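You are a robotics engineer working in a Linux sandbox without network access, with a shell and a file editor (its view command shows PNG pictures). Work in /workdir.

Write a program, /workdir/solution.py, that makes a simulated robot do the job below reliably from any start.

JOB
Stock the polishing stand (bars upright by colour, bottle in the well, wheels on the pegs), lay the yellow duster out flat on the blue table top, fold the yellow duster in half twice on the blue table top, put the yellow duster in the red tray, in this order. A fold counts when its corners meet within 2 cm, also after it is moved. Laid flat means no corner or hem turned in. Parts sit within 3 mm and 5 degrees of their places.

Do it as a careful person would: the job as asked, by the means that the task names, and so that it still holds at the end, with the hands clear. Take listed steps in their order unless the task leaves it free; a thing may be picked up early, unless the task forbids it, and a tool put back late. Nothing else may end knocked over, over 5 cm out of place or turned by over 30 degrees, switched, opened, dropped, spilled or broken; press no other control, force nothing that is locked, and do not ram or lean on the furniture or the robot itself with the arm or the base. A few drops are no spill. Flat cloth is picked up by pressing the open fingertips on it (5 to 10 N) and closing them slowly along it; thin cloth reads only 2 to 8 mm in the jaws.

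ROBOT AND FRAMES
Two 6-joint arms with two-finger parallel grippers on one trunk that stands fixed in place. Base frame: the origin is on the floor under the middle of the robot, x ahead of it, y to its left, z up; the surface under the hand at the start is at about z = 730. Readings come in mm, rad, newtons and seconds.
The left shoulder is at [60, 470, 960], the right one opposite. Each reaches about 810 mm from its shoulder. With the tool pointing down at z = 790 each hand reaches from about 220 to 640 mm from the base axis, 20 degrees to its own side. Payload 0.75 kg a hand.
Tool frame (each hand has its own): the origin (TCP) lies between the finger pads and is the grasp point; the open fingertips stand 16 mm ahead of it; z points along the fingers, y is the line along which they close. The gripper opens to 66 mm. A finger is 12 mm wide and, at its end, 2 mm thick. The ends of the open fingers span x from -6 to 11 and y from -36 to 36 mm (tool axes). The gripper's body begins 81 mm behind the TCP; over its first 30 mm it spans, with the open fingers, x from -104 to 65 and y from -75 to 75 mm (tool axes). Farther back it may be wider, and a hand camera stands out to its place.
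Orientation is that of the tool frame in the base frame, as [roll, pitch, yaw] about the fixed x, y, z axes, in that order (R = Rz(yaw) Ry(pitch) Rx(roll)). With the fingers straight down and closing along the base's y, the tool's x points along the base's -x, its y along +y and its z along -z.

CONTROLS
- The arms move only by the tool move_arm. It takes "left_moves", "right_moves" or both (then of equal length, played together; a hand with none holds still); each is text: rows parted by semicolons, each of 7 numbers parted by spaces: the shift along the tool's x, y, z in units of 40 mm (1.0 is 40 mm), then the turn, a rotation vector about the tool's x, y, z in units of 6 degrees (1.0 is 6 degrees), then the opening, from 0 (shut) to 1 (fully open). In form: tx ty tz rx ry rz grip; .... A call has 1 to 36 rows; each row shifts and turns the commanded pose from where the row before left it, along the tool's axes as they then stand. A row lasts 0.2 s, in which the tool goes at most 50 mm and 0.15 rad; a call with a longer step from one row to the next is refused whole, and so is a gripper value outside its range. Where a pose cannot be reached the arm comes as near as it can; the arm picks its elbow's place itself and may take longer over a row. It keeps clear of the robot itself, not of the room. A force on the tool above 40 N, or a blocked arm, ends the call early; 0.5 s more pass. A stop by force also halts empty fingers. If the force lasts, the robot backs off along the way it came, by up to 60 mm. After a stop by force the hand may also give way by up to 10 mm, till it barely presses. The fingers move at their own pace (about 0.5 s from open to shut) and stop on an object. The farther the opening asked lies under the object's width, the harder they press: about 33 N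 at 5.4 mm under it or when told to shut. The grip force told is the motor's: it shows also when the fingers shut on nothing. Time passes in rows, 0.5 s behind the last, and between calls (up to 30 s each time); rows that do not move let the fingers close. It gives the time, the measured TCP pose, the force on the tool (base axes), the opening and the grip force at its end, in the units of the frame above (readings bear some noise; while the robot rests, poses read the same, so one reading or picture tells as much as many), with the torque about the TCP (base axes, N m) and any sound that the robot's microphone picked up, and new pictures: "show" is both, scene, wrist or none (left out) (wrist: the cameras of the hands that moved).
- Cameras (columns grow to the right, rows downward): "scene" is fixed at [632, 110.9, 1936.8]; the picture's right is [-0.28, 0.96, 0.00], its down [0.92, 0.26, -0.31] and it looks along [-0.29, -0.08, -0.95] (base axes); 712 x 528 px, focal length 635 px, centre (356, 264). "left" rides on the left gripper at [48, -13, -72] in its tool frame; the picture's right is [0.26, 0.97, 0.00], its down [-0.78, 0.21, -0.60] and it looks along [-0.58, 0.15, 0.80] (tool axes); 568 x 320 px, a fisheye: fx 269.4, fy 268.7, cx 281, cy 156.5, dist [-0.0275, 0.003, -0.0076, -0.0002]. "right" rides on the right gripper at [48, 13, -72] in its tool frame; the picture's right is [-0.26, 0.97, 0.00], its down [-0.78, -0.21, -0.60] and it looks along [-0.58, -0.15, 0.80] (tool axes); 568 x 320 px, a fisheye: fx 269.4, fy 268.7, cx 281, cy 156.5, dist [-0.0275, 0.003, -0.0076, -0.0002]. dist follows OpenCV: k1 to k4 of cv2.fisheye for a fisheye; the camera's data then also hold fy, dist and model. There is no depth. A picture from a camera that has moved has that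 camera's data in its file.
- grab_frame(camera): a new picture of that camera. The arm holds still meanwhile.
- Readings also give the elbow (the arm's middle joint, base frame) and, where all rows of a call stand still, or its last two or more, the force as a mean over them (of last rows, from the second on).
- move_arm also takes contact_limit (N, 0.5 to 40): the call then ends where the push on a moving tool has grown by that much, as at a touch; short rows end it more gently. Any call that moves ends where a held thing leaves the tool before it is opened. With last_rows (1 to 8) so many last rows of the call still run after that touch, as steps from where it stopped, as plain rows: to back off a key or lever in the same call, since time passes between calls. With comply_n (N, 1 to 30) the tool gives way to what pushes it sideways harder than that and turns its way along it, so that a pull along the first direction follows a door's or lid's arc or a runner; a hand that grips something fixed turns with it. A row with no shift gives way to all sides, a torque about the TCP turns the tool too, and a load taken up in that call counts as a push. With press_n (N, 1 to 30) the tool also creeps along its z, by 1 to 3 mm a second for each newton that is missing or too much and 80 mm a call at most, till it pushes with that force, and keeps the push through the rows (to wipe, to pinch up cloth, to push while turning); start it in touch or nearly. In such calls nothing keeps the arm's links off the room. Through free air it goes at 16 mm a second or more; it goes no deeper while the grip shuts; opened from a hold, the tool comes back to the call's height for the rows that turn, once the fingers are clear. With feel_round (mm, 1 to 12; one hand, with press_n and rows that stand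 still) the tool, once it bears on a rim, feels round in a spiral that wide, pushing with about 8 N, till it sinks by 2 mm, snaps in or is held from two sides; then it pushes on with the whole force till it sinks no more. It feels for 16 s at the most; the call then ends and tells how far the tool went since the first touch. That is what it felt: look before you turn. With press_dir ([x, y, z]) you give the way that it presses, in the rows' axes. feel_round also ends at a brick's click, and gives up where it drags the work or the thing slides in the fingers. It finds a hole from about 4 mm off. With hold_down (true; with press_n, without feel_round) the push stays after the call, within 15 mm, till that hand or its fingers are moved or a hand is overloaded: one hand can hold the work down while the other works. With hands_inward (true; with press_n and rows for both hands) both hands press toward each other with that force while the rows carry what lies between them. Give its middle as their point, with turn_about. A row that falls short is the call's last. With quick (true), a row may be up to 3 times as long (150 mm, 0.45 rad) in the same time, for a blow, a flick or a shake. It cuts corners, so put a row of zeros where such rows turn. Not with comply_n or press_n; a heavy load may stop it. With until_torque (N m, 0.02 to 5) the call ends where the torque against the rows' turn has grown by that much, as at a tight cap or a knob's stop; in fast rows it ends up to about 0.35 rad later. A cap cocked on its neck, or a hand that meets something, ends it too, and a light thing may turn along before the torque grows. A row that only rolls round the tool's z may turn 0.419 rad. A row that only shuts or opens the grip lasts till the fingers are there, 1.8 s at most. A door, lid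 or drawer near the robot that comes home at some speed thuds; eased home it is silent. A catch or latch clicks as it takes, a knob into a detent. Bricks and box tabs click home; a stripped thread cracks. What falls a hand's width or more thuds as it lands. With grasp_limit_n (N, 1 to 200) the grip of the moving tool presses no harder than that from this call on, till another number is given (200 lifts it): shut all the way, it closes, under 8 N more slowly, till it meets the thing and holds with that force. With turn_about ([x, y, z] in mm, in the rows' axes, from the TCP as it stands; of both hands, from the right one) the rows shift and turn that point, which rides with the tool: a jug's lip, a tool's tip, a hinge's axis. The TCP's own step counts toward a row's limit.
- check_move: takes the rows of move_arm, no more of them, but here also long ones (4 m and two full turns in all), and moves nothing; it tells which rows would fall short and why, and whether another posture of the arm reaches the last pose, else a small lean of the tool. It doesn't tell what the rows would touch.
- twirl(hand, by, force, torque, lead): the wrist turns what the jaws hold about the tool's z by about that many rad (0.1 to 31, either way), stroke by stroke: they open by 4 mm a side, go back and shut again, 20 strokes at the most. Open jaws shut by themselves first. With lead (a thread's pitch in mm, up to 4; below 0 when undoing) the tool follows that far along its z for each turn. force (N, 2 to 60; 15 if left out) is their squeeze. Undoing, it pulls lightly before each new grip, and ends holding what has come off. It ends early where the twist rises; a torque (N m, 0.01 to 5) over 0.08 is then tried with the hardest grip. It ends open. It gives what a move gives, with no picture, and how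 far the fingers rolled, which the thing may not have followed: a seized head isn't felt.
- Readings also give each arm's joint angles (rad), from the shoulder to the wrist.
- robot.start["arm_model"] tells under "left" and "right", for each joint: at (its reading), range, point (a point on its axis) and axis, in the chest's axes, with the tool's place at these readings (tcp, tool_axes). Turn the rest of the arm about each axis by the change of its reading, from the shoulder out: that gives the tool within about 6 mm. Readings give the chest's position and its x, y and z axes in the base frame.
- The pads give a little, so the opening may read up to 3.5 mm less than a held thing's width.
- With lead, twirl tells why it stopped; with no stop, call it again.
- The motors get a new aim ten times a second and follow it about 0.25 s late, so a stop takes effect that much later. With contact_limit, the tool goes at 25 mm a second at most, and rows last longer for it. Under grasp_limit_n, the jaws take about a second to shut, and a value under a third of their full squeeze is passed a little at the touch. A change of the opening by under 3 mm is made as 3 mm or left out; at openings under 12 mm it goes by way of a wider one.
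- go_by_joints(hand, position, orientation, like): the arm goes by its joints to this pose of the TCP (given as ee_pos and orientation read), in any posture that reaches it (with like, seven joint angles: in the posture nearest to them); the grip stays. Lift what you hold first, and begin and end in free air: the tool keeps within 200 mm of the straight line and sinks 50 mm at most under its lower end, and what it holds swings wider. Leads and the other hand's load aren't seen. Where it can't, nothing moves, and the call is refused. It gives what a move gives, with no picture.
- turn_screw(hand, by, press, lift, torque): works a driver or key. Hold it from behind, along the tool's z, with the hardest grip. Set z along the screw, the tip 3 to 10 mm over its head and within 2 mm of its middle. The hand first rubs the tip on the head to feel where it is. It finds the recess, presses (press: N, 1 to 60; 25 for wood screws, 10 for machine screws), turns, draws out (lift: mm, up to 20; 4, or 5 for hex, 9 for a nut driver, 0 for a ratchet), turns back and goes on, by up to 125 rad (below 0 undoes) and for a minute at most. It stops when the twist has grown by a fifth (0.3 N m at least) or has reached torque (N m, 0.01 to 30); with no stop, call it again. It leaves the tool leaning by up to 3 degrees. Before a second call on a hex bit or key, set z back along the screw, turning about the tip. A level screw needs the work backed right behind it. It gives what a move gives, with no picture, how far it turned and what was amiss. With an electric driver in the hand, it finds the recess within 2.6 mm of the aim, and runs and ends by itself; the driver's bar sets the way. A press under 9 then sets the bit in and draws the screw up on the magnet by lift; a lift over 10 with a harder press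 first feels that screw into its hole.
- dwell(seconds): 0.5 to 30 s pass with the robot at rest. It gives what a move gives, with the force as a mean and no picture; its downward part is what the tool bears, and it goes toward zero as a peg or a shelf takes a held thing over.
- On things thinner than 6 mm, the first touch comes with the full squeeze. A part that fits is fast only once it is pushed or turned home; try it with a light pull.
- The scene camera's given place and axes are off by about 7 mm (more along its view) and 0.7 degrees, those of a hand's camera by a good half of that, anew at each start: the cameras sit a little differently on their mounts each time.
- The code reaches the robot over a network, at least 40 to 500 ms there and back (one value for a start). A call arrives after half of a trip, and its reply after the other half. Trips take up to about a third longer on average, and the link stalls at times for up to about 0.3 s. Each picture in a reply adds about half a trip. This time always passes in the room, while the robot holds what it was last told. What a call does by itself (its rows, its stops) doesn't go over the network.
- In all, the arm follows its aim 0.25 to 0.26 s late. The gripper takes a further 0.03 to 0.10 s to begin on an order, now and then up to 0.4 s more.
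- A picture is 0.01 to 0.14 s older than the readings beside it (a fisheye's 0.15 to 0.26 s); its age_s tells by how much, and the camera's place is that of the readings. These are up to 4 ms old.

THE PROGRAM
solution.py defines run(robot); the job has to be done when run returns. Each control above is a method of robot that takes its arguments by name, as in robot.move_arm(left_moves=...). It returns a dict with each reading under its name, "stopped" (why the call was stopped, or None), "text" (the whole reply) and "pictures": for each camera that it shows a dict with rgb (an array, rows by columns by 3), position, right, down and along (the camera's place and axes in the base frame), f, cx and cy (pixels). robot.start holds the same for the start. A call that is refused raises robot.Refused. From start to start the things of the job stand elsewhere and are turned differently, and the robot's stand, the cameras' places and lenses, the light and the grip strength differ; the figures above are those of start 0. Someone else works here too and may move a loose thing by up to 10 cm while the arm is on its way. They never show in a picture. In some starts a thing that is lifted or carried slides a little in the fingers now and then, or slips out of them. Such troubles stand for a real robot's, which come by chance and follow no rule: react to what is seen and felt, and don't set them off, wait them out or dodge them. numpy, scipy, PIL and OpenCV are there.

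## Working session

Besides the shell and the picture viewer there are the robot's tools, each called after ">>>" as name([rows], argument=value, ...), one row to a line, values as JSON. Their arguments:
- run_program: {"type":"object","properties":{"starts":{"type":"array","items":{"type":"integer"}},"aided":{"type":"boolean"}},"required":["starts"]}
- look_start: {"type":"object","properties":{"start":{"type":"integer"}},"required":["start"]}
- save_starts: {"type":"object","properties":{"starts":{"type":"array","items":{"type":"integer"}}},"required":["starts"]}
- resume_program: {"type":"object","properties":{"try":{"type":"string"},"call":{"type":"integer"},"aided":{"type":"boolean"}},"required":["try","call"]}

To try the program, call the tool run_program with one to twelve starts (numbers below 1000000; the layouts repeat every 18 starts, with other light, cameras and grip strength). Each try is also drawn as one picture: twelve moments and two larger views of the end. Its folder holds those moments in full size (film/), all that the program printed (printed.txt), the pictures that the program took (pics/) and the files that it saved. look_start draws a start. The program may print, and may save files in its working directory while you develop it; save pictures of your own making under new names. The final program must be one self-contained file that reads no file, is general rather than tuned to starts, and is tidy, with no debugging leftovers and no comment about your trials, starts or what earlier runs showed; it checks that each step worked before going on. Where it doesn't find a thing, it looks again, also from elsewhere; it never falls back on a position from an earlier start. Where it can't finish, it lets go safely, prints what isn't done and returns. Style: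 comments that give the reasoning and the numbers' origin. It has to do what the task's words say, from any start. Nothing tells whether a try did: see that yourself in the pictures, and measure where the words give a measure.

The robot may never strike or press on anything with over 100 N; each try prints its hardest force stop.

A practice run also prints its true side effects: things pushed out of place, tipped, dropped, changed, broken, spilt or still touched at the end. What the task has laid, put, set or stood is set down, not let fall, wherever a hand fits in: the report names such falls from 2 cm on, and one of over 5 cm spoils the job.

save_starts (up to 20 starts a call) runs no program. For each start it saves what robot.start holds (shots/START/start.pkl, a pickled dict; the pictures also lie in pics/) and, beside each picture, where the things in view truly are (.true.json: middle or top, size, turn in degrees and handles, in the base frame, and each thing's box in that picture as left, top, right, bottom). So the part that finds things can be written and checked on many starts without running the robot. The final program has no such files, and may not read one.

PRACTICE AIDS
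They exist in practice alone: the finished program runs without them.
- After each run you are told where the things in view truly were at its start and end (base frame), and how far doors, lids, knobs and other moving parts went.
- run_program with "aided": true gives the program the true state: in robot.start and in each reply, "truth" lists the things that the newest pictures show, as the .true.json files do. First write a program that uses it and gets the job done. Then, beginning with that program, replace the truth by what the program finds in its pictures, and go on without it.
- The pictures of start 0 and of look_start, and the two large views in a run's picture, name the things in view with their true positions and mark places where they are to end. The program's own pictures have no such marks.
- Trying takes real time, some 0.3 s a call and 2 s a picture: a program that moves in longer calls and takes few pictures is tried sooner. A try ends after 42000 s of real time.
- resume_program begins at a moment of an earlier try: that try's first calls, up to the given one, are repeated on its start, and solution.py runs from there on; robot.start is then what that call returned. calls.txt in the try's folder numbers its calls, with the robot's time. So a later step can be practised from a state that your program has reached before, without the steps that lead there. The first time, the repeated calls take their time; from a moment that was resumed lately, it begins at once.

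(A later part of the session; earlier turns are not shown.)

```bash
cd /workdir
cat dev/exp.py | head -60; cat dev/folds.py; sed -n '/^def queued/,$p' dev/debug.py; ls runs/142_start89/ck35*; sed -n 1,218p src/10_arm.py
```

```text
def queued():
    lines = open('/workdir/dev/queue.txt').read().strip().split('\n')
    open('/workdir/dev/queue.txt', 'w').write('\n'.join(lines[1:]) + '\n'); note('JOB', lines[0]); return lines[0]
def rel(w, tag):
    w.release(); cloth = w.duster(); report(w, tag, cloth); return cloth
def G(**k): globals().update(k)
def peek(w, tag):
    if hasattr(w, 'rig'):
        w.rig.snap(); print('  ', tag, w.rig.s.corners().astype(int).tolist()); return
    w.look(); cloth_truth(w, tag)
def survey(w, cloth, tag='', high=110):
    middle, ahead, size = cloth.frame(); a = w.left; ns = []
    for k, (x, y) in enumerate(((45, 15), (45, -20), (45, -55))):
        pose = tips_at(at(middle + x * ahead + y * left_of(ahead), high), angle_of(ahead), -0 * DEG)
        w.fly(a, pose, opening=66) if not k else w.go(a, pose)
        ns.append(w.look(a).number)
    note('SURVEY', tag, ns)
def f2(w, c, tray=True, **k):
    K.update(k); w.swivel(c); c = rel(w, 'turned'); w.fold_second(c); c = rel(w, 'f2')
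    if tray: w.face_tray(c); c = rel(w, 'faced'); w.even_out(c); c = rel(w, 'evened'); w.into_tray(c); c = rel(w, 'tray')
    return c
runs/142_start89/ck359.pkl
# ---------------------------------------------------------------- arms

ROW_MM, ROW_RAD = 48.0, 0.145           # just under what a row may do


class Arm:
    """One arm. Its joint angles are taken in the right arm's sense and always with the elbow up."""

    def __init__(self, name, start):
        self.name = name
        model = start["arm_model"][name]
        points, chest = np.array(model["point"]), np.array([0.0, 0.0, start["chest position"][2]])
        upper = points[3] - points[1]
        self.shoulder = points[1] + chest
        self.upper, self.fore = norm(upper), norm(points[5] - points[3])
        self.hand = norm(np.array(model["tcp"]) - points[5])
        self.crook = np.arctan2(norm(upper[:2]), upper[2]) - model["at"][1]
        ranges = np.delete(np.array(model["range"]), 2, axis=0)
        # Stay off the joints' ends, off the stretched elbow and off the straight wrist.
        self.low = np.maximum(ranges[:, 0] + 0.08, [-9, -9, self.crook + 0.27, -2.0, 0.2, -9])
        self.high = np.minimum(ranges[:, 1] - 0.06, [9, 9, 2.75, 2.0, 9, 9])
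        self.offset = np.zeros(6)       # true joint angles less their readings, found by calibration
        self.side = np.zeros(6)         # the way each joint last moved, -1 to 1
        self.slack = np.zeros(3)        # how far the aim lies inside what the hand presses on
        self.aim_R = DOWN.copy()        # rows are given in the commanded axes; they start straight down
        self.opening = FULL_OPEN
        self.read(start)

    def read(self, reply):
        turn = Rotation.from_euler("xyz", reply[self.name + "_orientation"]).as_matrix()
        self.read_pose = Pose(reply[self.name + "_ee_pos"], turn)
        self.read_q = self.solve(self.read_pose)
        self.width = reply[self.name + "_width"]
        self.force = np.array(reply[self.name + "_contact_force"])

    @property
    def q(self):
        return self.read_q + self.offset

    @property
    def pose(self):
        return self.forward(self.q)

    def joints_at(self, q):
        """Elbow and wrist."""
        heading = rot_z(q[0])
        elbow = self.shoulder + heading @ rot_y(q[1] + self.crook)[:, 2] * self.upper
        return elbow, elbow + heading @ rot_y(q[1] + q[2])[:, 2] * self.fore

    def forward(self, q):
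        R = rot_z(q[0]) @ rot_y(q[1] + q[2]) @ rot_z(q[3]) @ rot_y(q[4]) @ rot_z(q[5])
        return Pose(self.joints_at(q)[1] + self.hand * R[:, 2], R)

    def solve(self, pose):
        """Joint angles for a tool pose; beyond its reach the arm comes out stretched."""
        w = pose.p - self.hand * pose.R[:, 2] - self.shoulder
        cos_bend = (w @ w - self.upper ** 2 - self.fore ** 2) / (2 * self.upper * self.fore)
        bend = np.arccos(np.clip(cos_bend, -1, 1))
        slope = np.arctan2(np.hypot(w[0], w[1]), w[2])
        slope -= np.arctan2(self.fore * np.sin(bend), self.upper + self.fore * np.cos(bend))
        heading = np.arctan2(w[1], w[0])
        M = (rot_z(heading) @ rot_y(slope + bend)).T @ pose.R
        return np.array([heading, slope - self.crook, bend + self.crook, np.arctan2(M[1, 2], M[0, 2]),
                         np.arccos(np.clip(M[2, 2], -1, 1)), np.arctan2(M[2, 1], -M[2, 0])])

    def room(self, pose):
        """How far the joint nearest to its limit stays off it; below zero the pose is out of reach."""
        q = self.solve(pose)
        return min((q - self.low).min(), (self.high - q).min())

    def play(self, q):
        """How far friction leaves each joint behind its aim: half the gap between the step responses
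        in the two directions. It grows with the load, so at the shoulder with the wrist's reach."""
        reach = norm((self.joints_at(q)[1] - self.shoulder)[:2])
        return np.array([2.2, 2.5 + 0.028 * reach, 4.0, 2.0, 2.0, 1.0]) * 1e-3

    def aims(self, path):
        """Poses to command so that the true hand runs through `path`, friction allowed for."""
        last, side = self.q, self.side.copy()
        poses, sides = [self.forward(self.read_q + self.play(last) * side).moved(self.slack)], [side]
        for pose in path:
            q = np.clip(self.solve(pose), self.low - 0.05, self.high + 0.05)
            side = np.clip(side + (q - last) / 1e-3, -1, 1)     # a step of 2 mrad counts as a reversal
            poses.append(self.forward(q - self.offset + self.play(q) * side))
            sides.append(side)
            last = q
        return poses, sides

    def swing(self, goal, here=None, speed=34.0):
        """A path through free air: the TCP on a straight line, the wrist unwinding as its joints must."""
        here = here or self.pose
        q0, q1 = self.solve(here), self.solve(goal)

        def along(part):
            by_joints = self.forward(q0 + part * (q1 - q0))
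            return Pose(here.p + part * (goal.p - here.p), by_joints.R)

        steps = [along(part) for part in np.linspace(0, 1, 9)]
        if min(self.room(pose) for pose in steps[1:-1]) < min(0.0, self.room(here)):
            def along(part):
                return self.forward(q0 + part * (q1 - q0))
            steps = [along(part) for part in np.linspace(0, 1, 9)]
        return [along(part) for part in eased(rows_needed(steps, speed))]


def rows_needed(poses, speed):
    pairs = list(zip(poses, poses[1:]))
    return max(sum(norm(b.p - a.p) for a, b in pairs) / speed,
               sum(norm(rotvec(b.R @ a.R.T)) for a, b in pairs) / 0.11)


def eased(rows):
    """Fractions of a way that takes `rows` rows at full speed, with a soft start and stop."""
    count = int(np.ceil(rows + (1.5 if rows > 1 else 0.5)))
    index = np.arange(count) + 0.5
    pace = np.minimum(1.0, np.minimum(index, count - index) / 1.5)
    return np.cumsum(pace) / pace.sum()


def line(start, goal, speed=30.0):
    """A straight path, `speed` mm a row at the most."""
    return [start.toward(goal, part) for part in eased(rows_needed([start, goal], speed))]


def through(poses, speed=30.0):
    return [pose for a, b in zip(poses, poses[1:]) for pose in line(a, b, speed)]


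class Mover:
    """Plays paths of true tool poses on the robot."""

    def __init__(self, robot):
        self.robot = robot
        self.left, self.right = Arm("left", robot.start), Arm("right", robot.start)
        self.arms = (self.left, self.right)

    def other(self, arm):
        return self.left if arm is self.right else self.right

    def play(self, paths, openings=None, pressing=False, **options):
        """Run {arm: poses}. `openings` gives an arm one width, or one for each pose.

        With `pressing` the path ends against something. Returns why the robot stopped, or None.
        """
        count = max(len(path) for path in paths.values())
        tracks = {}
        for arm, path in paths.items():
            widths = list(np.atleast_1d((openings or {}).get(arm, arm.opening)))
            widths += widths[-1:] * (count - len(widths))
            tracks[arm] = (*arm.aims(list(path) + [path[-1]] * (count - len(path))), widths)
        rows = {arm: [] for arm in paths}
        for i in range(count):
            pieces = max(max(norm(aims[i + 1].p - aims[i].p) / ROW_MM,
                             norm(rotvec(aims[i + 1].R @ aims[i].R.T)) / ROW_RAD)
                         for aims, _, _ in tracks.values())
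            pieces = int(pieces / (3 if options.get("quick") else 1)) + 1
            for arm, (aims, sides, widths) in tracks.items():
                step = ((aims[i + 1].p - aims[i].p) / pieces, rotvec(aims[i + 1].R @ aims[i].R.T) / pieces)
                rows[arm] += [(*step, widths[i], sides[i + 1])] * pieces
        stopped = None
        for first in range(0, len(next(iter(rows.values()))), 36):
            stopped = self.send({arm: rows[arm][first:first + 36] for arm in paths}, options)
            if stopped:
                break
        for arm, path in paths.items():
            short = path[-1].p[2] - arm.pose.p[2]
            arm.slack = min(0.0, short) * UP if pressing and not stopped else np.zeros(3)
        return stopped

    def send(self, rows, options):
        texts, turns = {}, {}
        for arm, steps in rows.items():
            R, lines, turns[arm] = arm.aim_R, [], []
            for shift, turn, width, _ in steps:
                numbers = [*(R.T @ shift / 40), *(R.T @ turn / (6 * DEG)), np.clip(width / FULL_OPEN, 0, 1)]
                lines.append(" ".join("%.5f" % number for number in numbers))
                R = rot(turn) @ R
                turns[arm].append(R)
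            texts[arm.name + "_moves"] = ";".join(lines)
        reply = self.robot.move_arm(**texts, **options)
        for arm in self.arms:
            arm.read(reply)
        for arm, steps in rows.items():
            done = -1
            if reply["stopped"]:
                words = reply["stopped"].replace(":", " ").replace(",", " ").split()
                numbers = [int(b) for a, b in zip(words, words[1:]) if a == "row" and b.isdigit()]
                done = min(numbers[0], len(steps)) - 1 if numbers else -1
            arm.aim_R, arm.opening, arm.side = turns[arm][done], steps[done][2], steps[done][3]
            if norm(rotvec(arm.aim_R @ arm.read_pose.R.T)) > 5 * DEG:
                arm.aim_R = arm.read_pose.R     # the robot has taken its aim back to where it stands
        return reply["stopped"]

    def go(self, arm, *goals, speed=30.0, opening=None, **options):
        """Straight lines through the goals."""
        openings = None if opening is None else {arm: opening}
        return self.play({arm: through([arm.pose, *goals], speed)}, openings, **options)

    def hold_still(self, openings, rows=1, **options):
        """Rows without motion, in which the fingers go to {arm: width, or one width for each row}."""
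        steps = {arm: [(np.zeros(3), np.zeros(3), width, arm.side) for width in np.resize(widths, rows)]
                 for arm, widths in openings.items()}
        return self.send(steps, options)

    def press(self, arm, force, way):
        """Creep straight down, by about `way` mm, till the hand pushes with `force`."""
        rows = min(36, int(max(0.0, way) / 3.2) + 4)        # through the air it creeps 16 mm a second
        self.play({arm: [arm.pose.raised(-1.5)] * rows}, pressing=True,
                  press_n=force, press_dir=list(arm.aim_R.T @ -UP))

    def settle(self, goals, within=1.2, tries=3):
        """Correct what friction has left between the hands and their goals."""
        for _ in range(tries):
            off = {arm: [goal] for arm, goal in goals.items()
                   if norm((arm.pose.p - goal.p) * [1, 1, 0.5]) > within}
            if not off:
                return
            self.play(off)
```

```bash
cd /workdir; echo 142_start89/ck359.pkl >> dev/resume.txt; cat >> dev/folds.py <<'E'
def tc(w, tag):
    w.look(); t = true(w, 'yellow duster')[0]; c = np.array(t['own_corners']) - (0, 0, 730)
    note(tag, 'TC', np.round(c, 1).tolist(), 'top', t['top_z'] - 730, t.get('lies_open')); return c
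def iron2(w, corner, out, secs, stop=7):
    spot = corner - 60 * out
    options = [(*o, a) for a in w.arms for o in w.pinch_options(a, spot + 30 * out, left_of(out), (0, 15, -15, 30, -30), 60)]
    _, level, arm = min(options, key=lambda o: o[0])
    along = unit(level.R[:2, 1]) * np.sign(level.R[:2, 1] @ out); pin = corner - stop * out - 50 * along
    first = w.pinning(at(pin, LAYER), level.R, along, 0, -LAYER)
    w.fly(arm, hovering(first, 75), opening=0); w.go(arm, first.raised(4), speed=15); w.press(arm, 4, 7)
    pin, widths = tips(arm), np.r_[np.linspace(13, 50, 8), 50, 50, 50]
    w.stroke(arm, [w.pinning(pin, level.R, along, width, step) for width, step in zip(widths, [-LAYER] * 8 + [-1, 0, 1])], widths, 4)
    if secs > 0:
        tc(w, 'pressed')
        while secs > 0: w.robot.dwell(seconds=min(30, secs)); secs -= 30
    w.go(arm, hovering(arm.pose, 60), speed=15)
def settest(w, c, k):
    t = tc(w, 'first'); note(true(w, 'yellow duster')[0])
    for _ in range(2): w.robot.dwell(seconds=30)
    t = tc(w, 'free 60')
    q = c.quad(); corner = q[np.argmin(norm(q - t[k, :2]))]; out = unit(corner - q.mean(0)); note('corner', corner)
    for secs in (0, 5, 60):
        iron2(w, corner, out, secs); tc(w, 'after %d' % secs)
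    w.robot.dwell(seconds=10); tc(w, 'later')
E
echo 'settest(w,c,1)' > dev/queue.txt; ./b.sh main_k5; cat dev/o.sh
```

```text
#!/bin/sh
cd /workdir; date +%H:%M; for d in $(ls -d runs/* | tail -${1:-1}); do echo $d; grep -v -E 'CHECKPOINT|pressed|resumed|= start' $d/out.txt | sed -E 's/ [0-9]+s [0-9]+w\]//; s/, /,/g; s/ open [0-9.]+//; s/CLOTH //' | cut -c1-190; done
```

>>> resume_program(try="142_start89", call=359, aided=true)

```text
start 89: the program ran to its end; ended at 1112 s after 30 calls; force stops 0; side effects: none; picture: runs/143_start89/film.png
truly, at the start (base frame, mm): compound bar middle [407.0, -51.0, 766.0], turned -80.0 degrees; compound bar middle [421.0, -119.0, 766.0], turned -76.0 degrees; compound bar middle [377.0, 6.0, 766.0], turned -104.0 degrees; felt wheel middle [392.0, 130.0, 739.0], turned 67.0 degrees; felt wheel middle [311.0, -42.0, 739.0], turned -116.0 degrees; felt wheel middle [343.0, -187.0, 739.0], turned 129.0 degrees; polish bottle middle [435.0, -208.0, 770.0], turned -18.0 degrees; yellow duster middle [508.0, 230.0, 747.0], its own corners [[535.0, 212.0, 731.0], [530.0, 92.0, 731.0], [436.0, 222.0, 767.0], [556.0, 347.0, 731.0]], 30% lying open; blue table top top [492.0, 230.0, 730.0], turned 90.0 degrees; red tray top [450.0, 525.0, 734.0], turned 90.0 degrees; red tray middle [450.0, 525.0, 742.0], turned -90.0 degrees
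truly, at the end (base frame, mm): compound bar middle [561.0, 9.0, 774.0], turned -90.0 degrees; compound bar middle [562.0, -51.0, 774.0], turned -90.0 degrees; compound bar middle [562.0, -112.0, 774.0], turned -89.0 degrees; felt wheel middle [500.0, -79.0, 747.0], turned 28.0 degrees; felt wheel middle [500.0, 4.0, 747.0], turned -77.0 degrees; felt wheel middle [500.0, -164.0, 747.0], turned 98.0 degrees; polish bottle middle [561.0, -180.0, 778.0], turned -14.0 degrees; yellow duster middle [417.0, 221.0, 732.0], its own corners [[269.0, 371.0, 731.0], [553.0, 357.0, 748.0], [563.0, 77.0, 733.0], [278.0, 80.0, 732.0]], 96% lying open; blue table top top [492.0, 230.0, 730.0], turned 90.0 degrees; red tray top [450.0, 525.0, 734.0], turned 90.0 degrees; red tray middle [450.0, 525.0, 742.0], turned -90.0 degrees; brown spares box left back ear middle [322.0, -645.0, 731.0], turned to 0.0 degrees (shut 90.0, open 0.0); brown spares box left lid wing middle [332.0, -535.0, 731.0], turned to 0.0 degrees (shut 90.0, open 0.0); brown spares box left side middle [322.0, -757.0, 731.0], turned to 0.0 degrees (shut 90.0, open 0.0); brown spares box back wall middle [428.0, -645.0, 731.0], turned to -0.0 degrees (shut 90.0, open 0.0); brown spares box lid middle [428.0, -538.0, 731.0], turned to 0.0 degrees (shut 90.0, open 0.0)
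truly, parts that move: brown spares box left back ear turns from 90 (shut) to 0 (open) degrees: 0 at the start, 0 to 0 on the way, 0 at the end; brown spares box left lid wing turns from 90 (shut) to 0 (open) degrees: 0 at the start, 0 to 0 on the way, 0 at the end; brown spares box left side turns from 90 (shut) to 0 (open) degrees: 0 at the start, 0 to 0 on the way, 0 at the end; brown spares box back wall turns from 90 (shut) to 0 (open) degrees: -0 at the start, -0 to -0 on the way, -0 at the end; brown spares box lid turns from 90 (shut) to 0 (open) degrees: 0 at the start, 0 to 0 on the way, 0 at the end; brown spares box lid flap turns from 90 (shut) to 0 (open) degrees: 0 at the start, 0 to 0 on the way, 0 at the end; brown spares box right lid wing turns from 90 (shut) to 0 (open) degrees: 0 at the start, 0 to 0 on the way, 0 at the end
```

```bash
cd /workdir; cut -c1-900 runs/143*/out.txt
```

```text
[0 0s 983w] resumed /workdir/runs/142_start89/ck359.pkl 0.53
[359 0s 983w] JOB settest(w,c,1)
[360 0s 984w] = start [[-150, 150, 1], [128, 142, 18], [146, -140, 2], [-139, -140, 2]] top 18 GAP [] [291. 289.] short 10 fill 0.990 0 None
[360 0s 984w] CHECKPOINT 
[361 0s 985w] first TC [[269.0, 370.0, 1.0], [547.0, 360.0, 18.0], [563.0, 78.0, 2.0], [278.0, 80.0, 2.0]] top 18.00 0.95
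[361 0s 985w] {'name': 'yellow duster', 'centre': [415.0, 221.0, 732.0], 'corners': [[269.0, 370.0, 731.0], [278.0, 80.0, 732.0], [563.0, 78.0, 732.0], [543.0, 365.0, 735.0]], 'top_z': 748.0, 'own_corners': [[269.0, 370.0, 731.0], [547.0, 360.0, 748.0], [563.0, 78.0, 732.0], [278.0, 80.0, 732.0]], 'lies_open': 0.95}
[364 993s 1015w] free 60 TC [[269.0, 370.0, 1.0], [547.0, 360.0, 18.0], [563.0, 78.0, 2.0], [278.0, 80.0, 2.0]] top 18.00 0.95
[364 993s 1015w] corner [558.  361.4]
[370 1007s 1031w] after 0 TC [[269.0, 370.0, 1.0], [550.0, 359.0, 18.0], [563.0, 77.0, 3.0], [278.0, 80.0, 2.0]] top 18.00 0.96
[375 1017s 1043w] pressed TC [[269.0, 370.0, 1.0], [559.0, 360.0, 0.0], [563.0, 77.0, 3.0], [278.0, 80.0, 2.0]] top 14.00 0.95
[378 1026s 1055w] after 5 TC [[269.0, 370.0, 1.0], [550.0, 358.0, 19.0], [563.0, 77.0, 3.0], [278.0, 80.0, 2.0]] top 19.00 0.96
[383 1036s 1069w] pressed TC [[269.0, 371.0, 1.0], [563.0, 358.0, 0.0], [563.0, 77.0, 3.0], [278.0, 80.0, 2.0]] top 14.00 0.96
[387 1100s 1169w] after 60 TC [[269.0, 371.0, 1.0], [553.0, 357.0, 18.0], [563.0, 77.0, 3.0], [278.0, 80.0, 2.0]] top 18.00 0.96
[389 1112s 1175w] later TC [[269.0, 371.0, 1.0], [553.0, 357.0, 18.0], [563.0, 77.0, 3.0], [278.0, 80.0, 2.0]] top 18.00 0.96
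```

```bash
cd /workdir; grep -H -B2 SURVEY runs/124_*/out.txt | grep -v CHECKPOINT | cut -c10-190 | head -40; grep -H -E "PAIR" runs/109_*/out.txt runs/10[34]*/out.txt | head -8 | cut -c1-150; ls runs/104_*/ runs/103_*/
```

```text
start58/out.txt-[254 552s 787w] = fold_across [[69, 147, 6], [70, -146, 1], [59, -148, 1], [59, 148, 1]] top 16 GAP [(11, 11), (11, 10)] [147. 296.] short 4 fill 0.997 -7 True
start58/out.txt:[266 565s 799w] SURVEY fold_across [256, 258, 260, 262, 264, 266]

start58/out.txt-[289 632s 923w] = fold_along [[75, -63, 3], [63, -64, 8], [65, -79, 10], [31, -73, 1]] top 36 GAP [45 45] [150. 158.] short 21 fill 0.976 -11 False
start58/out.txt:[295 640s 929w] SURVEY fold_along [291, 293, 295]

start58/out.txt-[389 955s 1517w] = fold_across [[66, -150, 5], [58, -145, 4], [63, 150, 3], [59, 142, 5]] top 18 GAP [(9, 9), (10, 9)] [147. 295.] short 11 fill 0.993 -8 True
start58/out.txt:[401 968s 1527w] SURVEY fold_across [391, 393, 395, 397, 399, 401]

start58/out.txt-[424 1044s 1666w] = fold_along [[58, -77, 5], [51, -77, 3], [75, -49, 1], [76, -26, 14]] top 35 GAP [58 57] [155. 154.] short 28 fill 0.909 -26 False
start58/out.txt:[430 1052s 1672w] SURVEY fold_along [426, 428, 430]

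start58/out.txt-[672 1880s 2967w] = fold_across [[55, 144, 28], [58, -141, 21], [64, -150, 5], [46, 137, 11]] top 28 GAP [(20, 11), (20, 11)] [147. 293.] short 14 fill 0.991 -9 True
start58/out.txt:[684 1893s 2977w] SURVEY fold_across [674, 676, 678, 680, 682, 684]

start58/out.txt-[707 1968s 3125w] = fold_along [[84, -41, 1], [61, -65, 28], [65, -89, 1], [69, -54, 1]] top 28 GAP [52 52] [143. 159.] short 27 fill 1.029 -15 False
start58/out.txt:[713 1976s 3131w] SURVEY fold_along [709, 711, 713]

start58/out.txt-[947 2732s 4317w] = fold_across [[59, 149, 9], [64, 134, 24], [65, -148, 2], [56, -146, 1]] top 27 GAP [(22, 16), (10, 10)] [149. 294.] short 11 fill 0.988 -10 True
start58/out.txt:[959 2745s 4327w] SURVEY fold_across [949, 951, 953, 955, 957, 959]

start58/out.txt-[982 2815s 4444w] = fold_along [[41, -52, 1], [10, 7, 1], [68, -60, 1], [-13, -54, 1]] top 25 GAP [89 89] [138. 150.] short 16 fill 0.964 -8 True
start58/out.txt:[988 2823s 4451w] SURVEY fold_along [984, 986, 988]

start58/out.txt-[999 2851s 4488w] = into_tray [[40, -54, 6], [57, -34, 5], [72, -57, 5], [5, -96, 10]] top 32 GAP [81 81] [141. 155.] short 56 fill 0.978 -1 False
start58/out.txt:[1005 2858s 4492w] SURVEY into_tray [1001, 1003, 1005]

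start59/out.txt-[375 1006s 1467w] = fold_across [[72, 139, 11], [62, 142, 9], [59, -155, 4], [68, -151, 2]] top 17 GAP [(10, 9), (10, 9)] [145. 294.] short 6 fill 0.992 -5 True
start59/out.txt:[387 1022s 1479w] SURVEY fold_across [377, 379, 381, 383, 385, 387]

start59/out.txt-[410 1101s 1606w] = fold_along [[49, -75, 3], [45, -80, 6], [67, -78, 3], [69, -73, 2]] top 28 GAP [26 25] [138. 149.] short 17 fill 0.976 -5 True
start59/out.txt:[416 1110s 1613w] SURVEY fold_along [412, 414, 416]

start59/out.txt-[427 1139s 1656w] = into_tray [[46, -80, 7], [44, -83, 8], [66, -81, 5], [73, -75, 5]] top 41 GAP [30 30] [138. 149.] short 17 fill 0.986 1 True
start59/out.txt:[433 1147s 1662w] SURVEY into_tray [429, 431, 433]

start59/out.txt-[677 1959s 3142w] = fold_across [[69, -149, 16], [56, -146, 14], [69, 144, 6], [66, 128, 20]] top 20 GAP [(13, 13), (22, 17)] [144. 293.] short 4 fill 0.992 -6 True
start59/out.txt:[689 1974s 3153w] SURVEY fold_across [679, 681, 683, 685, 687, 689]

start59/out.txt-[712 2049s 3254w] = fold_along [[75, -71, 22], [62, -77, 18], [67, -42, 1], [70, -36, 5]] top 30 GAP [44 43] [144. 146.] short 8 fill 0.997 -19 True
runs/109_start48/out.txt:[362 862s 1600w] PAIR fold_acrossL 360 362 left 0 [439.3 174.2]
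runs/109_start48/out.txt:[368 877s 1611w] PAIR fold_acrossR 366 368 right 0 [ 406.1 -122.8]
runs/109_start48/out.txt:[386 922s 1693w] PAIR fold_alongL 384 386 left 0 [443.5 194.9]
runs/109_start48/out.txt:[393 938s 1705w] PAIR into_trayL 391 393 left 0 [443.8 194.9]
runs/109_start48/out.txt:[400 954s 1717w] PAIR into_trayL 398 400 left 0 [443.9 194.9]
runs/109_start48/out.txt:[407 970s 1728w] PAIR into_trayL 405 407 left 0 [443.9 194.9]
runs/109_start48/out.txt:[414 986s 1740w] PAIR into_trayL 412 414 left 0 [443.8 194.9]
runs/109_start48/out.txt:[785 2180s 4419w] PAIR fold_acrossL 783 785 left 0 [446.5 171.7]
runs/103_start36/:
calls.txt
ck279.pkl
film.png
out.txt
printed.txt
solution.py
v279.pkl
v281.pkl

runs/104_start36/:
calls.txt
ck279.pkl
ck289.pkl
ck310.pkl
film.png
out.txt
printed.txt
solution.py
v279.pkl
v285.pkl
v289.pkl
v291.pkl
v293.pkl
v301.pkl
v303.pkl
v306.pkl
v310.pkl
v312.pkl
v314.pkl
```

```bash
cd /workdir; python3 dev/raw.py 3 1.0 109_start48:360,366,384 104_start36:291,293,312 124_start58:256,293 124_start59:414
```

```text
(no output)
```

View /workdir/v/a.png

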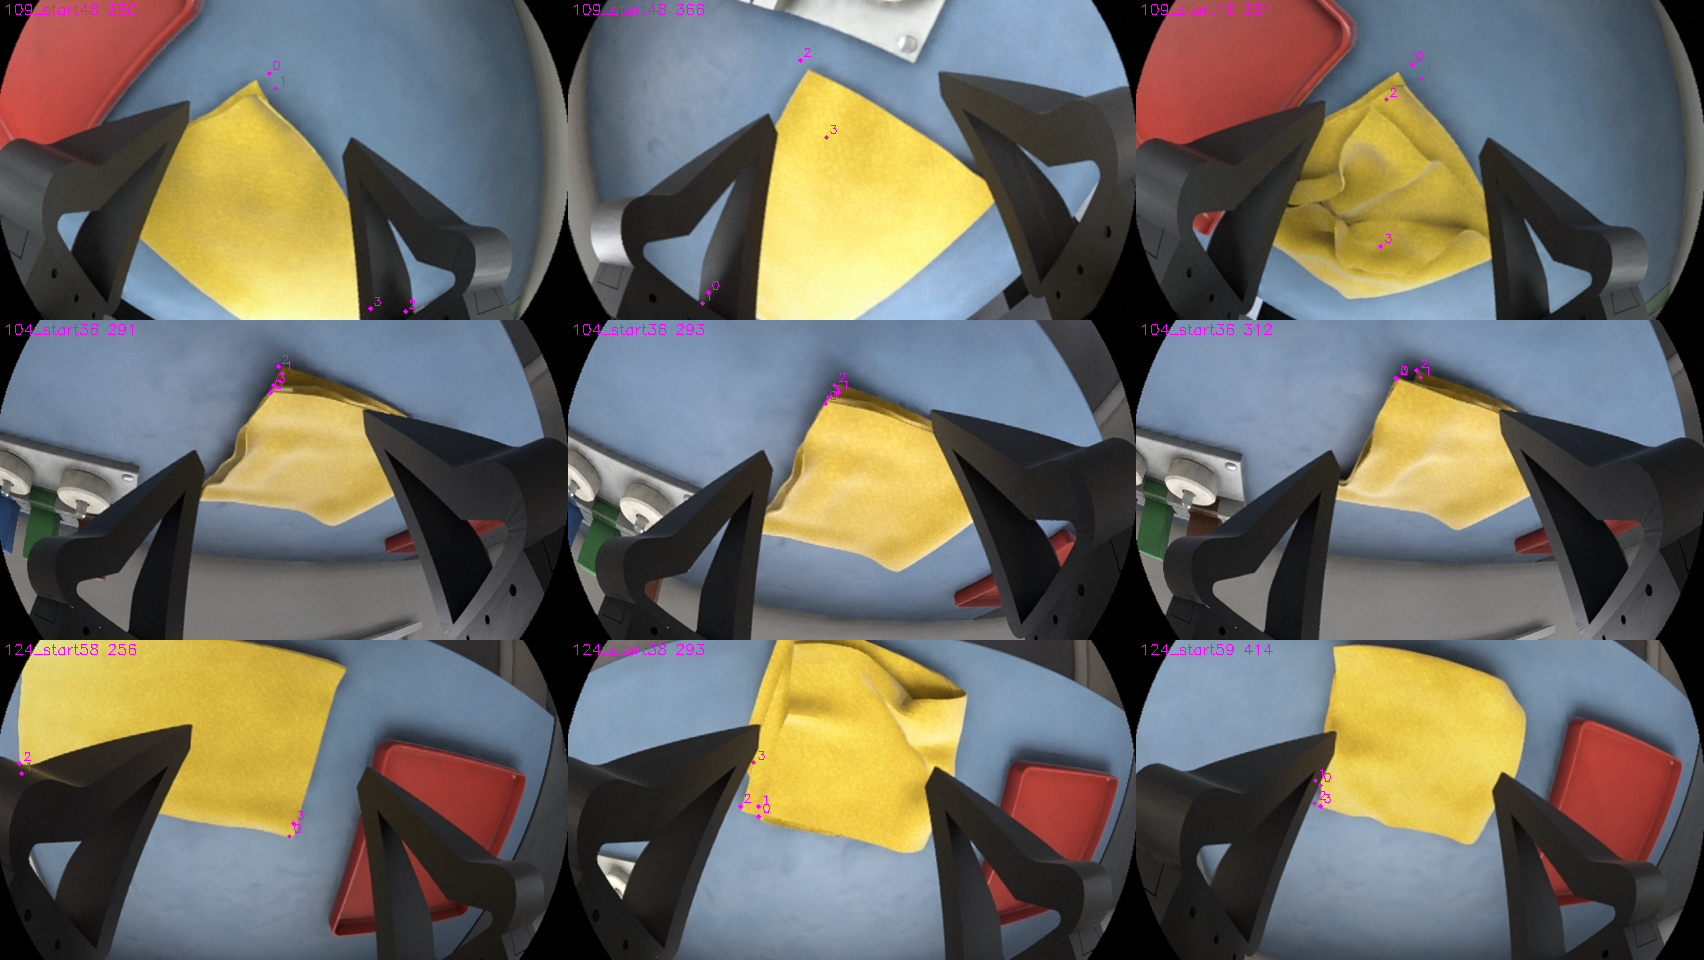

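```bash
cd /workdir; which gcc cc g++ clang tcc; python3 -c "import numba" 2>&1 | tail -1; python3 -c "import torch" 2>&1 | tail -1; cat > dev/t83.py <<'E'
"""flat states and first folds: rhombus, offsets top-bottom"""
import re,sys,glob,numpy as np
np.set_printoptions(precision=0,suppress=True,linewidth=200)
n=np.linalg.norm; R=[]
for run in sys.argv[1:]:
  for f in sorted(glob.glob('/workdir/runs/%s_*/out.txt'%run)):
    L=open(f).read().split('\n'); cnt=0
    for i,l in enumerate(L):
        if 'DOING' in l: cnt+=1
        if 'SPREAD? CLOTH' in l: c=np.array(eval(re.search(r'\[\[.*\]\]',l).group(0)),float)
        if l.endswith('FLAT'):
            g=[x for x in L[i:i+30] if '= fold_across' in x or '= fold_first' in x][:1]
            if not g: continue
            s=np.array(eval(re.search(r'\[\[.*?\]\]',g[0]).group(0)),float)
            m=c.mean(0); o=sorted(range(4),key=lambda k:(c[k,0]>m[0],c[k,1]>m[1]))  # NR NL FR FL
            dR,dL=s[o[2]]-s[o[0]],s[o[3]]-s[o[1]]
            if n(dR)>100: continue
            par=o[2]%2
            print(run,f.split('/')[3][-2:],'%3d'%cnt,'FR',par,'z',c[o,2],'d',np.array([n(c[0]-c[2]),n(c[1]-c[3])]),'s%.0f'%n(c-np.roll(c,1,0),axis=1).mean(),'R',dR,'L',dL)
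            R.append([int(run),par,*dR,*dL])
R=np.array(R)
for run in set(R[:,0]):
    for p in (0,1):
        k=(R[:,0]==run)&(R[:,1]==p); print(run,p,k.sum(),np.median(R[k,2:],0))
E
python3 dev/t83.py 124 142 | sed 's/\. */ /g; s/  */ /g'
```

```text
ModuleNotFoundError: No module named 'numba'
ModuleNotFoundError: No module named 'torch'
124 58 3 FR 1 z [ 1 2 1 10 ] d [409 411 ] s290 R [11 2 0 ] L [10 -1 5 ]
124 58 9 FR 0 z [1 3 4 1 ] d [410 400 ] s286 R [ 8 -5 1 ] L [-4 -8 2 ]
124 58 26 FR 1 z [ 1 1 18 12 ] d [408 383 ] s280 R [-6 9 16 ] L [ 9 7 17 ]
124 58 41 FR 0 z [ 6 2 1 15 ] d [412 393 ] s285 R [ 9 -2 1 ] L [ 5 -15 15 ]
124 59 14 FR 1 z [4 1 1 3 ] d [397 403 ] s283 R [ 9 4 -2 ] L [10 -3 2 ]
124 59 33 FR 0 z [ 4 7 6 16 ] d [409 388 ] s282 R [13 -3 2 ] L [ -3 -16 14 ]
124 59 38 FR 1 z [ 3 14 6 1 ] d [379 390 ] s272 R [ 9 -9 2 ] L [52 -9 -1 ]
124 60 8 FR 0 z [ 5 1 1 11 ] d [407 391 ] s282 R [ 5 -7 0 ] L [ 1 -7 10 ]
124 63 4 FR 0 z [ 1 2 1 22 ] d [413 394 ] s286 R [11 -5 0 ] L [ 6 -17 20 ]
124 63 24 FR 1 z [21 23 1 12 ] d [406 394 ] s283 R [8 3 0 ] L [31 19 16 ]
124 63 44 FR 0 z [ 1 19 12 23 ] d [400 384 ] s277 R [ 8 0 14 ] L [ -1 -27 29 ]
124 64 5 FR 1 z [ 1 14 1 1 ] d [411 405 ] s288 R [-1 5 2 ] L [4 2 1 ]
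124 64 32 FR 0 z [ 1 10 9 13 ] d [407 380 ] s279 R [15 -2 5 ] L [ -5 -11 16 ]
124 64 42 FR 1 z [ 1 1 23 6 ] d [410 379 ] s279 R [-15 13 17 ] L [11 7 -1 ]
124 65 4 FR 0 z [1 3 5 7 ] d [410 407 ] s289 R [ 5 -1 3 ] L [ 6 -4 8 ]
124 65 43 FR 0 z [ 1 1 9 24 ] d [403 367 ] s273 R [ 4 -7 5 ] L [ 0 -24 16 ]
124 65 46 FR 1 z [2 1 6 8 ] d [404 377 ] s277 R [-1 7 7 ] L [24 18 8 ]
124 66 8 FR 0 z [1 1 1 1 ] d [383 406 ] s279 R [7 0 0 ] L [12 4 -7 ]
124 66 15 FR 0 z [7 3 6 5 ] d [409 396 ] s285 R [ 9 -9 5 ] L [12 -2 -3 ]
124 66 19 FR 0 z [ 1 6 9 16 ] d [403 392 ] s281 R [ 4 -4 9 ] L [ 4 -12 14 ]
124 67 8 FR 1 z [1 2 1 1 ] d [407 394 ] s283 R [-2 17 0 ] L [ 6 -1 -1 ]
124 68 36 FR 0 z [ 1 1 6 10 ] d [408 355 ] s270 R [ 17 -39 8 ] L [ 9 -27 0 ]
124 68 53 FR 1 z [1 1 1 5 ] d [413 371 ] s277 R [ 3 13 1 ] L [26 16 0 ]
124 69 2 FR 1 z [2 1 1 1 ] d [408 392 ] s283 R [6 0 2 ] L [11 4 0 ]
124 69 26 FR 1 z [ 1 15 16 5 ] d [408 389 ] s282 R [ 3 7 15 ] L [24 18 4 ]
124 79 16 FR 0 z [12 1 1 2 ] d [410 396 ] s285 R [ 6 -9 -2 ] L [15 -8 -1 ]
124 79 32 FR 0 z [ 1 14 1 12 ] d [403 388 ] s280 R [ 7 -3 -3 ] L [ 10 -14 15 ]
124 79 47 FR 1 z [ 1 1 16 11 ] d [400 398 ] s282 R [11 7 12 ] L [ 5 19 10 ]
142 72 8 FR 1 z [ 2 1 11 1 ] d [404 404 ] s285 R [14 4 14 ] L [18 6 0 ]
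142 72 19 FR 1 z [ 4 1 15 2 ] d [407 392 ] s283 R [-33 -4 14 ] L [ 23 -10 0 ]
142 73 12 FR 0 z [5 1 5 1 ] d [415 401 ] s288 R [ 6 -3 4 ] L [ 9 -8 0 ]
142 73 15 FR 1 z [ 3 22 5 3 ] d [407 395 ] s284 R [-13 -3 5 ] L [17 6 9 ]
142 74 18 FR 0 z [21 3 1 3 ] d [408 391 ] s283 R [ 35 -30 0 ] L [ 8 -5 3 ]
142 74 28 FR 0 z [ 1 1 5 14 ] d [408 372 ] s276 R [ 7 -23 13 ] L [ -6 -25 8 ]
142 77 6 FR 1 z [ 3 1 13 4 ] d [411 405 ] s289 R [ 3 6 12 ] L [10 7 2 ]
142 78 31 FR 0 z [1 1 6 1 ] d [409 378 ] s278 R [ 1 -27 1 ] L [ 8 -21 -5 ]
142 84 24 FR 1 z [3 4 1 1 ] d [411 396 ] s285 R [-7 8 1 ] L [4 7 0 ]
142 89 10 FR 0 z [ 2 1 2 18 ] d [414 389 ] s284 R [ 9 -2 5 ] L [-1 -9 18 ]
142 97 4 FR 1 z [ 1 1 15 1 ] d [416 408 ] s292 R [ 3 3 16 ] L [13 1 4 ]
142 97 8 FR 0 z [1 1 1 9 ] d [406 394 ] s283 R [13 -3 -2 ] L [ 5 -2 2 ]
142 97 17 FR 1 z [ 5 16 1 1 ] d [404 383 ] s279 R [-7 17 3 ] L [1 5 0 ]
124 0 0 15 [ 8 -4 2 5 -12 14 ]
124 0 1 13 [ 3 7 2 11 7 2 ]
142 0 0 6 [ 8 -13 2 6 -8 2 ]
142 0 1 7 [-7 4 12 13 6 0 ]which: no gcc in (/usr/local/sbin:/usr/local/bin:/usr/sbin:/usr/bin:/sbin:/bin)
which: no cc in (/usr/local/sbin:/usr/local/bin:/usr/sbin:/usr/bin:/sbin:/bin)
which: no g++ in (/usr/local/sbin:/usr/local/bin:/usr/sbin:/usr/bin:/sbin:/bin)
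which: no clang in (/usr/local/sbin:/usr/local/bin:/usr/sbin:/usr/bin:/sbin:/bin)
which: no tcc in (/usr/local/sbin:/usr/local/bin:/usr/sbin:/usr/bin:/sbin:/bin)
```

```bash
cd /workdir
cat >> dev/folds.py <<'E'
def tc(w, tag):
    w.look(); t = true(w, 'yellow duster')[0]; c = np.array(t['own_corners']) - (0, 0, 730)
    d = norm(c[:, None] - c); 
    note(tag, 'TC', c.astype(int).tolist(), 'top %d' % (t['top_z'] - 730), 'd', np.round([d[0, 2], d[1, 3]]) if d[d > 0].min() > 120 else np.round(np.unique(d[(d > 0) & (d < 120)])[-2:])); return c
def stretch(w, c, k, extra=10, force=3):
    q = c.quad(); ends = sorted(q[[k, k - 2]], key=lambda p: -p[1]); paths = {}
    pull = (SIDE * 2 ** .5 - norm(ends[0] - ends[1])) / 2 + extra
    for arm, end in zip(w.arms, ends):
        out = unit(end - q.mean(0)); spots = [at(end + (s - 45) * out, 0) for s in np.linspace(0, pull, 5)]
        paths[arm] = max(([tips_at(spot, bearing(arm, spot), lean * DEG) for spot in spots] for lean in (0, 8, -8, 16, -16, 24, -24, 32, 40)), key=lambda path: min(0.06, *map(arm.room, path)))
        note('stretch', pull, min(map(arm.room, paths[arm])))
        w.touch(arm, paths[arm][0], 0, force)
    w.play({arm: [pose.moved(arm.pose.p + arm.slack - path[0].p) for pose in path[1:]] for arm, path in paths.items()}, pressing=True)
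    tc(w, 'taut')
    w.play({arm: line(arm.pose, arm.pose.raised(30), 6) for arm in w.arms}); w.let_go(*w.arms); tc(w, 'stretched')
def decurl(w, corner, out, by, stop=8, span=50):
    spot = corner - 60 * out
    options = [(*o, a) for a in w.arms for o in w.pinch_options(a, spot + 30 * out, left_of(out), (0, 15, -15, 30, -30), 60)]
    _, level, arm = min(options, key=lambda o: o[0])
    along = unit(level.R[:2, 1]) * np.sign(level.R[:2, 1] @ out); pin = corner - stop * out - span * along
    first = w.pinning(at(pin, LAYER), level.R, along, 0, -LAYER)
    w.fly(arm, hovering(first, 75), opening=0); w.go(arm, first.raised(4), speed=15); w.press(arm, 4, 7)
    pin, widths = tips(arm), np.r_[np.linspace(13, span, 8), span, span, np.linspace(span, span - by, 4)[1:]]
    w.stroke(arm, [w.pinning(pin, level.R, along, width, step) for width, step in zip(widths, [-LAYER] * 8 + [-1, 0, 0, 0, 0])], widths, 4)
    tc(w, 'tent'); w.go(arm, hovering(arm.pose, 60), speed=15); tc(w, 'decurled %d' % by)
def test2(w, c, k):
    t = tc(w, 'first'); j = np.argmin(norm(c.quad() - t[k, :2])); note('quad', c.quad().round().tolist())
    stretch(w, c, j); c = rel(w, 's')
    q = c.quad(); corner = q[np.argmin(norm(q - t[k, :2]))]; out = unit(corner - q.mean(0)); note('quad', q.round().tolist())
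    for by in (10, 16): decurl(w, corner, out, by)
    c = rel(w, 'd'); K['spy'] = True; w.fold_first(c); rel(w, 'f1')
E
echo 'test2(w,c,1)' > dev/queue.txt; ./b.sh main_k5
```

```text
(no output)
```

>>> resume_program(try="142_start89", call=359, aided=true)

```text
start 89: the program ran to its end; ended at 1062 s after 53 calls; force stops 0; side effects: none; picture: runs/144_start89/film.png
truly, at the start (base frame, mm): compound bar middle [407.0, -51.0, 766.0], turned -80.0 degrees; compound bar middle [421.0, -119.0, 766.0], turned -76.0 degrees; compound bar middle [377.0, 6.0, 766.0], turned -104.0 degrees; felt wheel middle [392.0, 130.0, 739.0], turned 67.0 degrees; felt wheel middle [311.0, -42.0, 739.0], turned -116.0 degrees; felt wheel middle [343.0, -187.0, 739.0], turned 129.0 degrees; polish bottle middle [435.0, -208.0, 770.0], turned -18.0 degrees; yellow duster middle [508.0, 230.0, 747.0], its own corners [[535.0, 212.0, 731.0], [530.0, 92.0, 731.0], [436.0, 222.0, 767.0], [556.0, 347.0, 731.0]], 30% lying open; blue table top top [492.0, 230.0, 730.0], turned 90.0 degrees; red tray top [450.0, 525.0, 734.0], turned 90.0 degrees; red tray middle [450.0, 525.0, 742.0], turned -90.0 degrees
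truly, at the end (base frame, mm): compound bar middle [561.0, 9.0, 774.0], turned -90.0 degrees; compound bar middle [562.0, -51.0, 774.0], turned -90.0 degrees; compound bar middle [562.0, -112.0, 774.0], turned -89.0 degrees; felt wheel middle [500.0, -79.0, 747.0], turned 28.0 degrees; felt wheel middle [500.0, 4.0, 747.0], turned -77.0 degrees; felt wheel middle [500.0, -164.0, 747.0], turned 98.0 degrees; polish bottle middle [561.0, -180.0, 778.0], turned -14.0 degrees; yellow duster middle [380.0, 232.0, 733.0], its own corners [[442.0, 383.0, 732.0], [438.0, 376.0, 749.0], [453.0, 87.0, 737.0], [448.0, 86.0, 731.0]], 50% lying open; blue table top top [492.0, 230.0, 730.0], turned 90.0 degrees; red tray top [450.0, 525.0, 734.0], turned 90.0 degrees; brown spares box left back ear middle [322.0, -645.0, 731.0], turned to 0.0 degrees (shut 90.0, open 0.0); brown spares box left lid wing middle [332.0, -535.0, 731.0], turned to 0.0 degrees (shut 90.0, open 0.0); brown spares box left side middle [322.0, -757.0, 731.0], turned to 0.0 degrees (shut 90.0, open 0.0); brown spares box back wall middle [428.0, -645.0, 731.0], turned to -0.0 degrees (shut 90.0, open 0.0); brown spares box lid middle [428.0, -538.0, 731.0], turned to 0.0 degrees (shut 90.0, open 0.0); brown spares box middle [428.0, -757.0, 731.0], turned 0.0 degrees
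truly, parts that move: brown spares box left back ear turns from 90 (shut) to 0 (open) degrees: 0 at the start, 0 to 0 on the way, 0 at the end; brown spares box left lid wing turns from 90 (shut) to 0 (open) degrees: 0 at the start, 0 to 0 on the way, 0 at the end; brown spares box left side turns from 90 (shut) to 0 (open) degrees: 0 at the start, 0 to 0 on the way, 0 at the end; brown spares box back wall turns from 90 (shut) to 0 (open) degrees: -0 at the start, -0 to -0 on the way, -0 at the end; brown spares box lid turns from 90 (shut) to 0 (open) degrees: 0 at the start, 0 to 0 on the way, 0 at the end
```

```bash
cd /workdir; dev/o.sh
```

```text
06:55
runs/144_start89
[359 JOB test2(w,c,1)
[361 first TC [[269,370,1],[547,360,18],[563,78,2],[278,80,2]] top 18 d [414. 389.]
[361 quad [[558.0,361.0],[267.0,368.0],[280.0,79.0],[566.0,71.0]]
[361 stretch 18.03 0.35
[365 stretch 18.03 0.16
[371 taut TC [[273,368,1],[556,363,20],[562,75,1],[267,72,1]] top 20 d [412. 411.]
[375 stretched TC [[273,368,1],[555,362,19],[562,75,1],[269,73,2]] top 19 d [412. 407.]
[378 = s [[-147,151,1],[135,145,19],[142,-142,1],[-151,-144,2]] top 19 GAP [] [293. 294.] short 12 fill 0.998 0 None
[378 quad [[568.0,366.0],[274.0,365.0],[271.0,69.0],[564.0,71.0]]
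[383 tent TC [[274,368,1],[565,359,0],[561,74,2],[270,73,2]] top 11 d [411. 411.]
[385 decurled 10 TC [[274,368,1],[561,360,14],[561,74,2],[270,73,2]] top 14 d [411. 409.]
[390 tent TC [[281,372,1],[564,352,1],[560,70,1],[270,77,2]] top 13 d [411. 403.]
[392 decurled 16 TC [[281,372,1],[566,357,12],[560,70,1],[270,77,2]] top 12 d [411. 408.]
[394 = d [[-148,151,1],[137,145,12],[141,-142,1],[-149,-144,2]] top 12 GAP [] [293. 294.] short 9 fill 0.998 -2 None
[403 pinched both 3.60 2.00
[405 hung [[504,378,11],[519,368,20],[509,79,16],[494,82,10]] top 158.00
[407 down [[442,383,3],[436,376,20],[453,86,6],[447,86,1]] top 45.00
[412 = f1 [[63,153,2],[59,146,19],[69,-143,7],[64,-144,1]] top 19 GAP [(19,8),(8,5)] [149. 297.] short 7 fill 0.991 1 None
```

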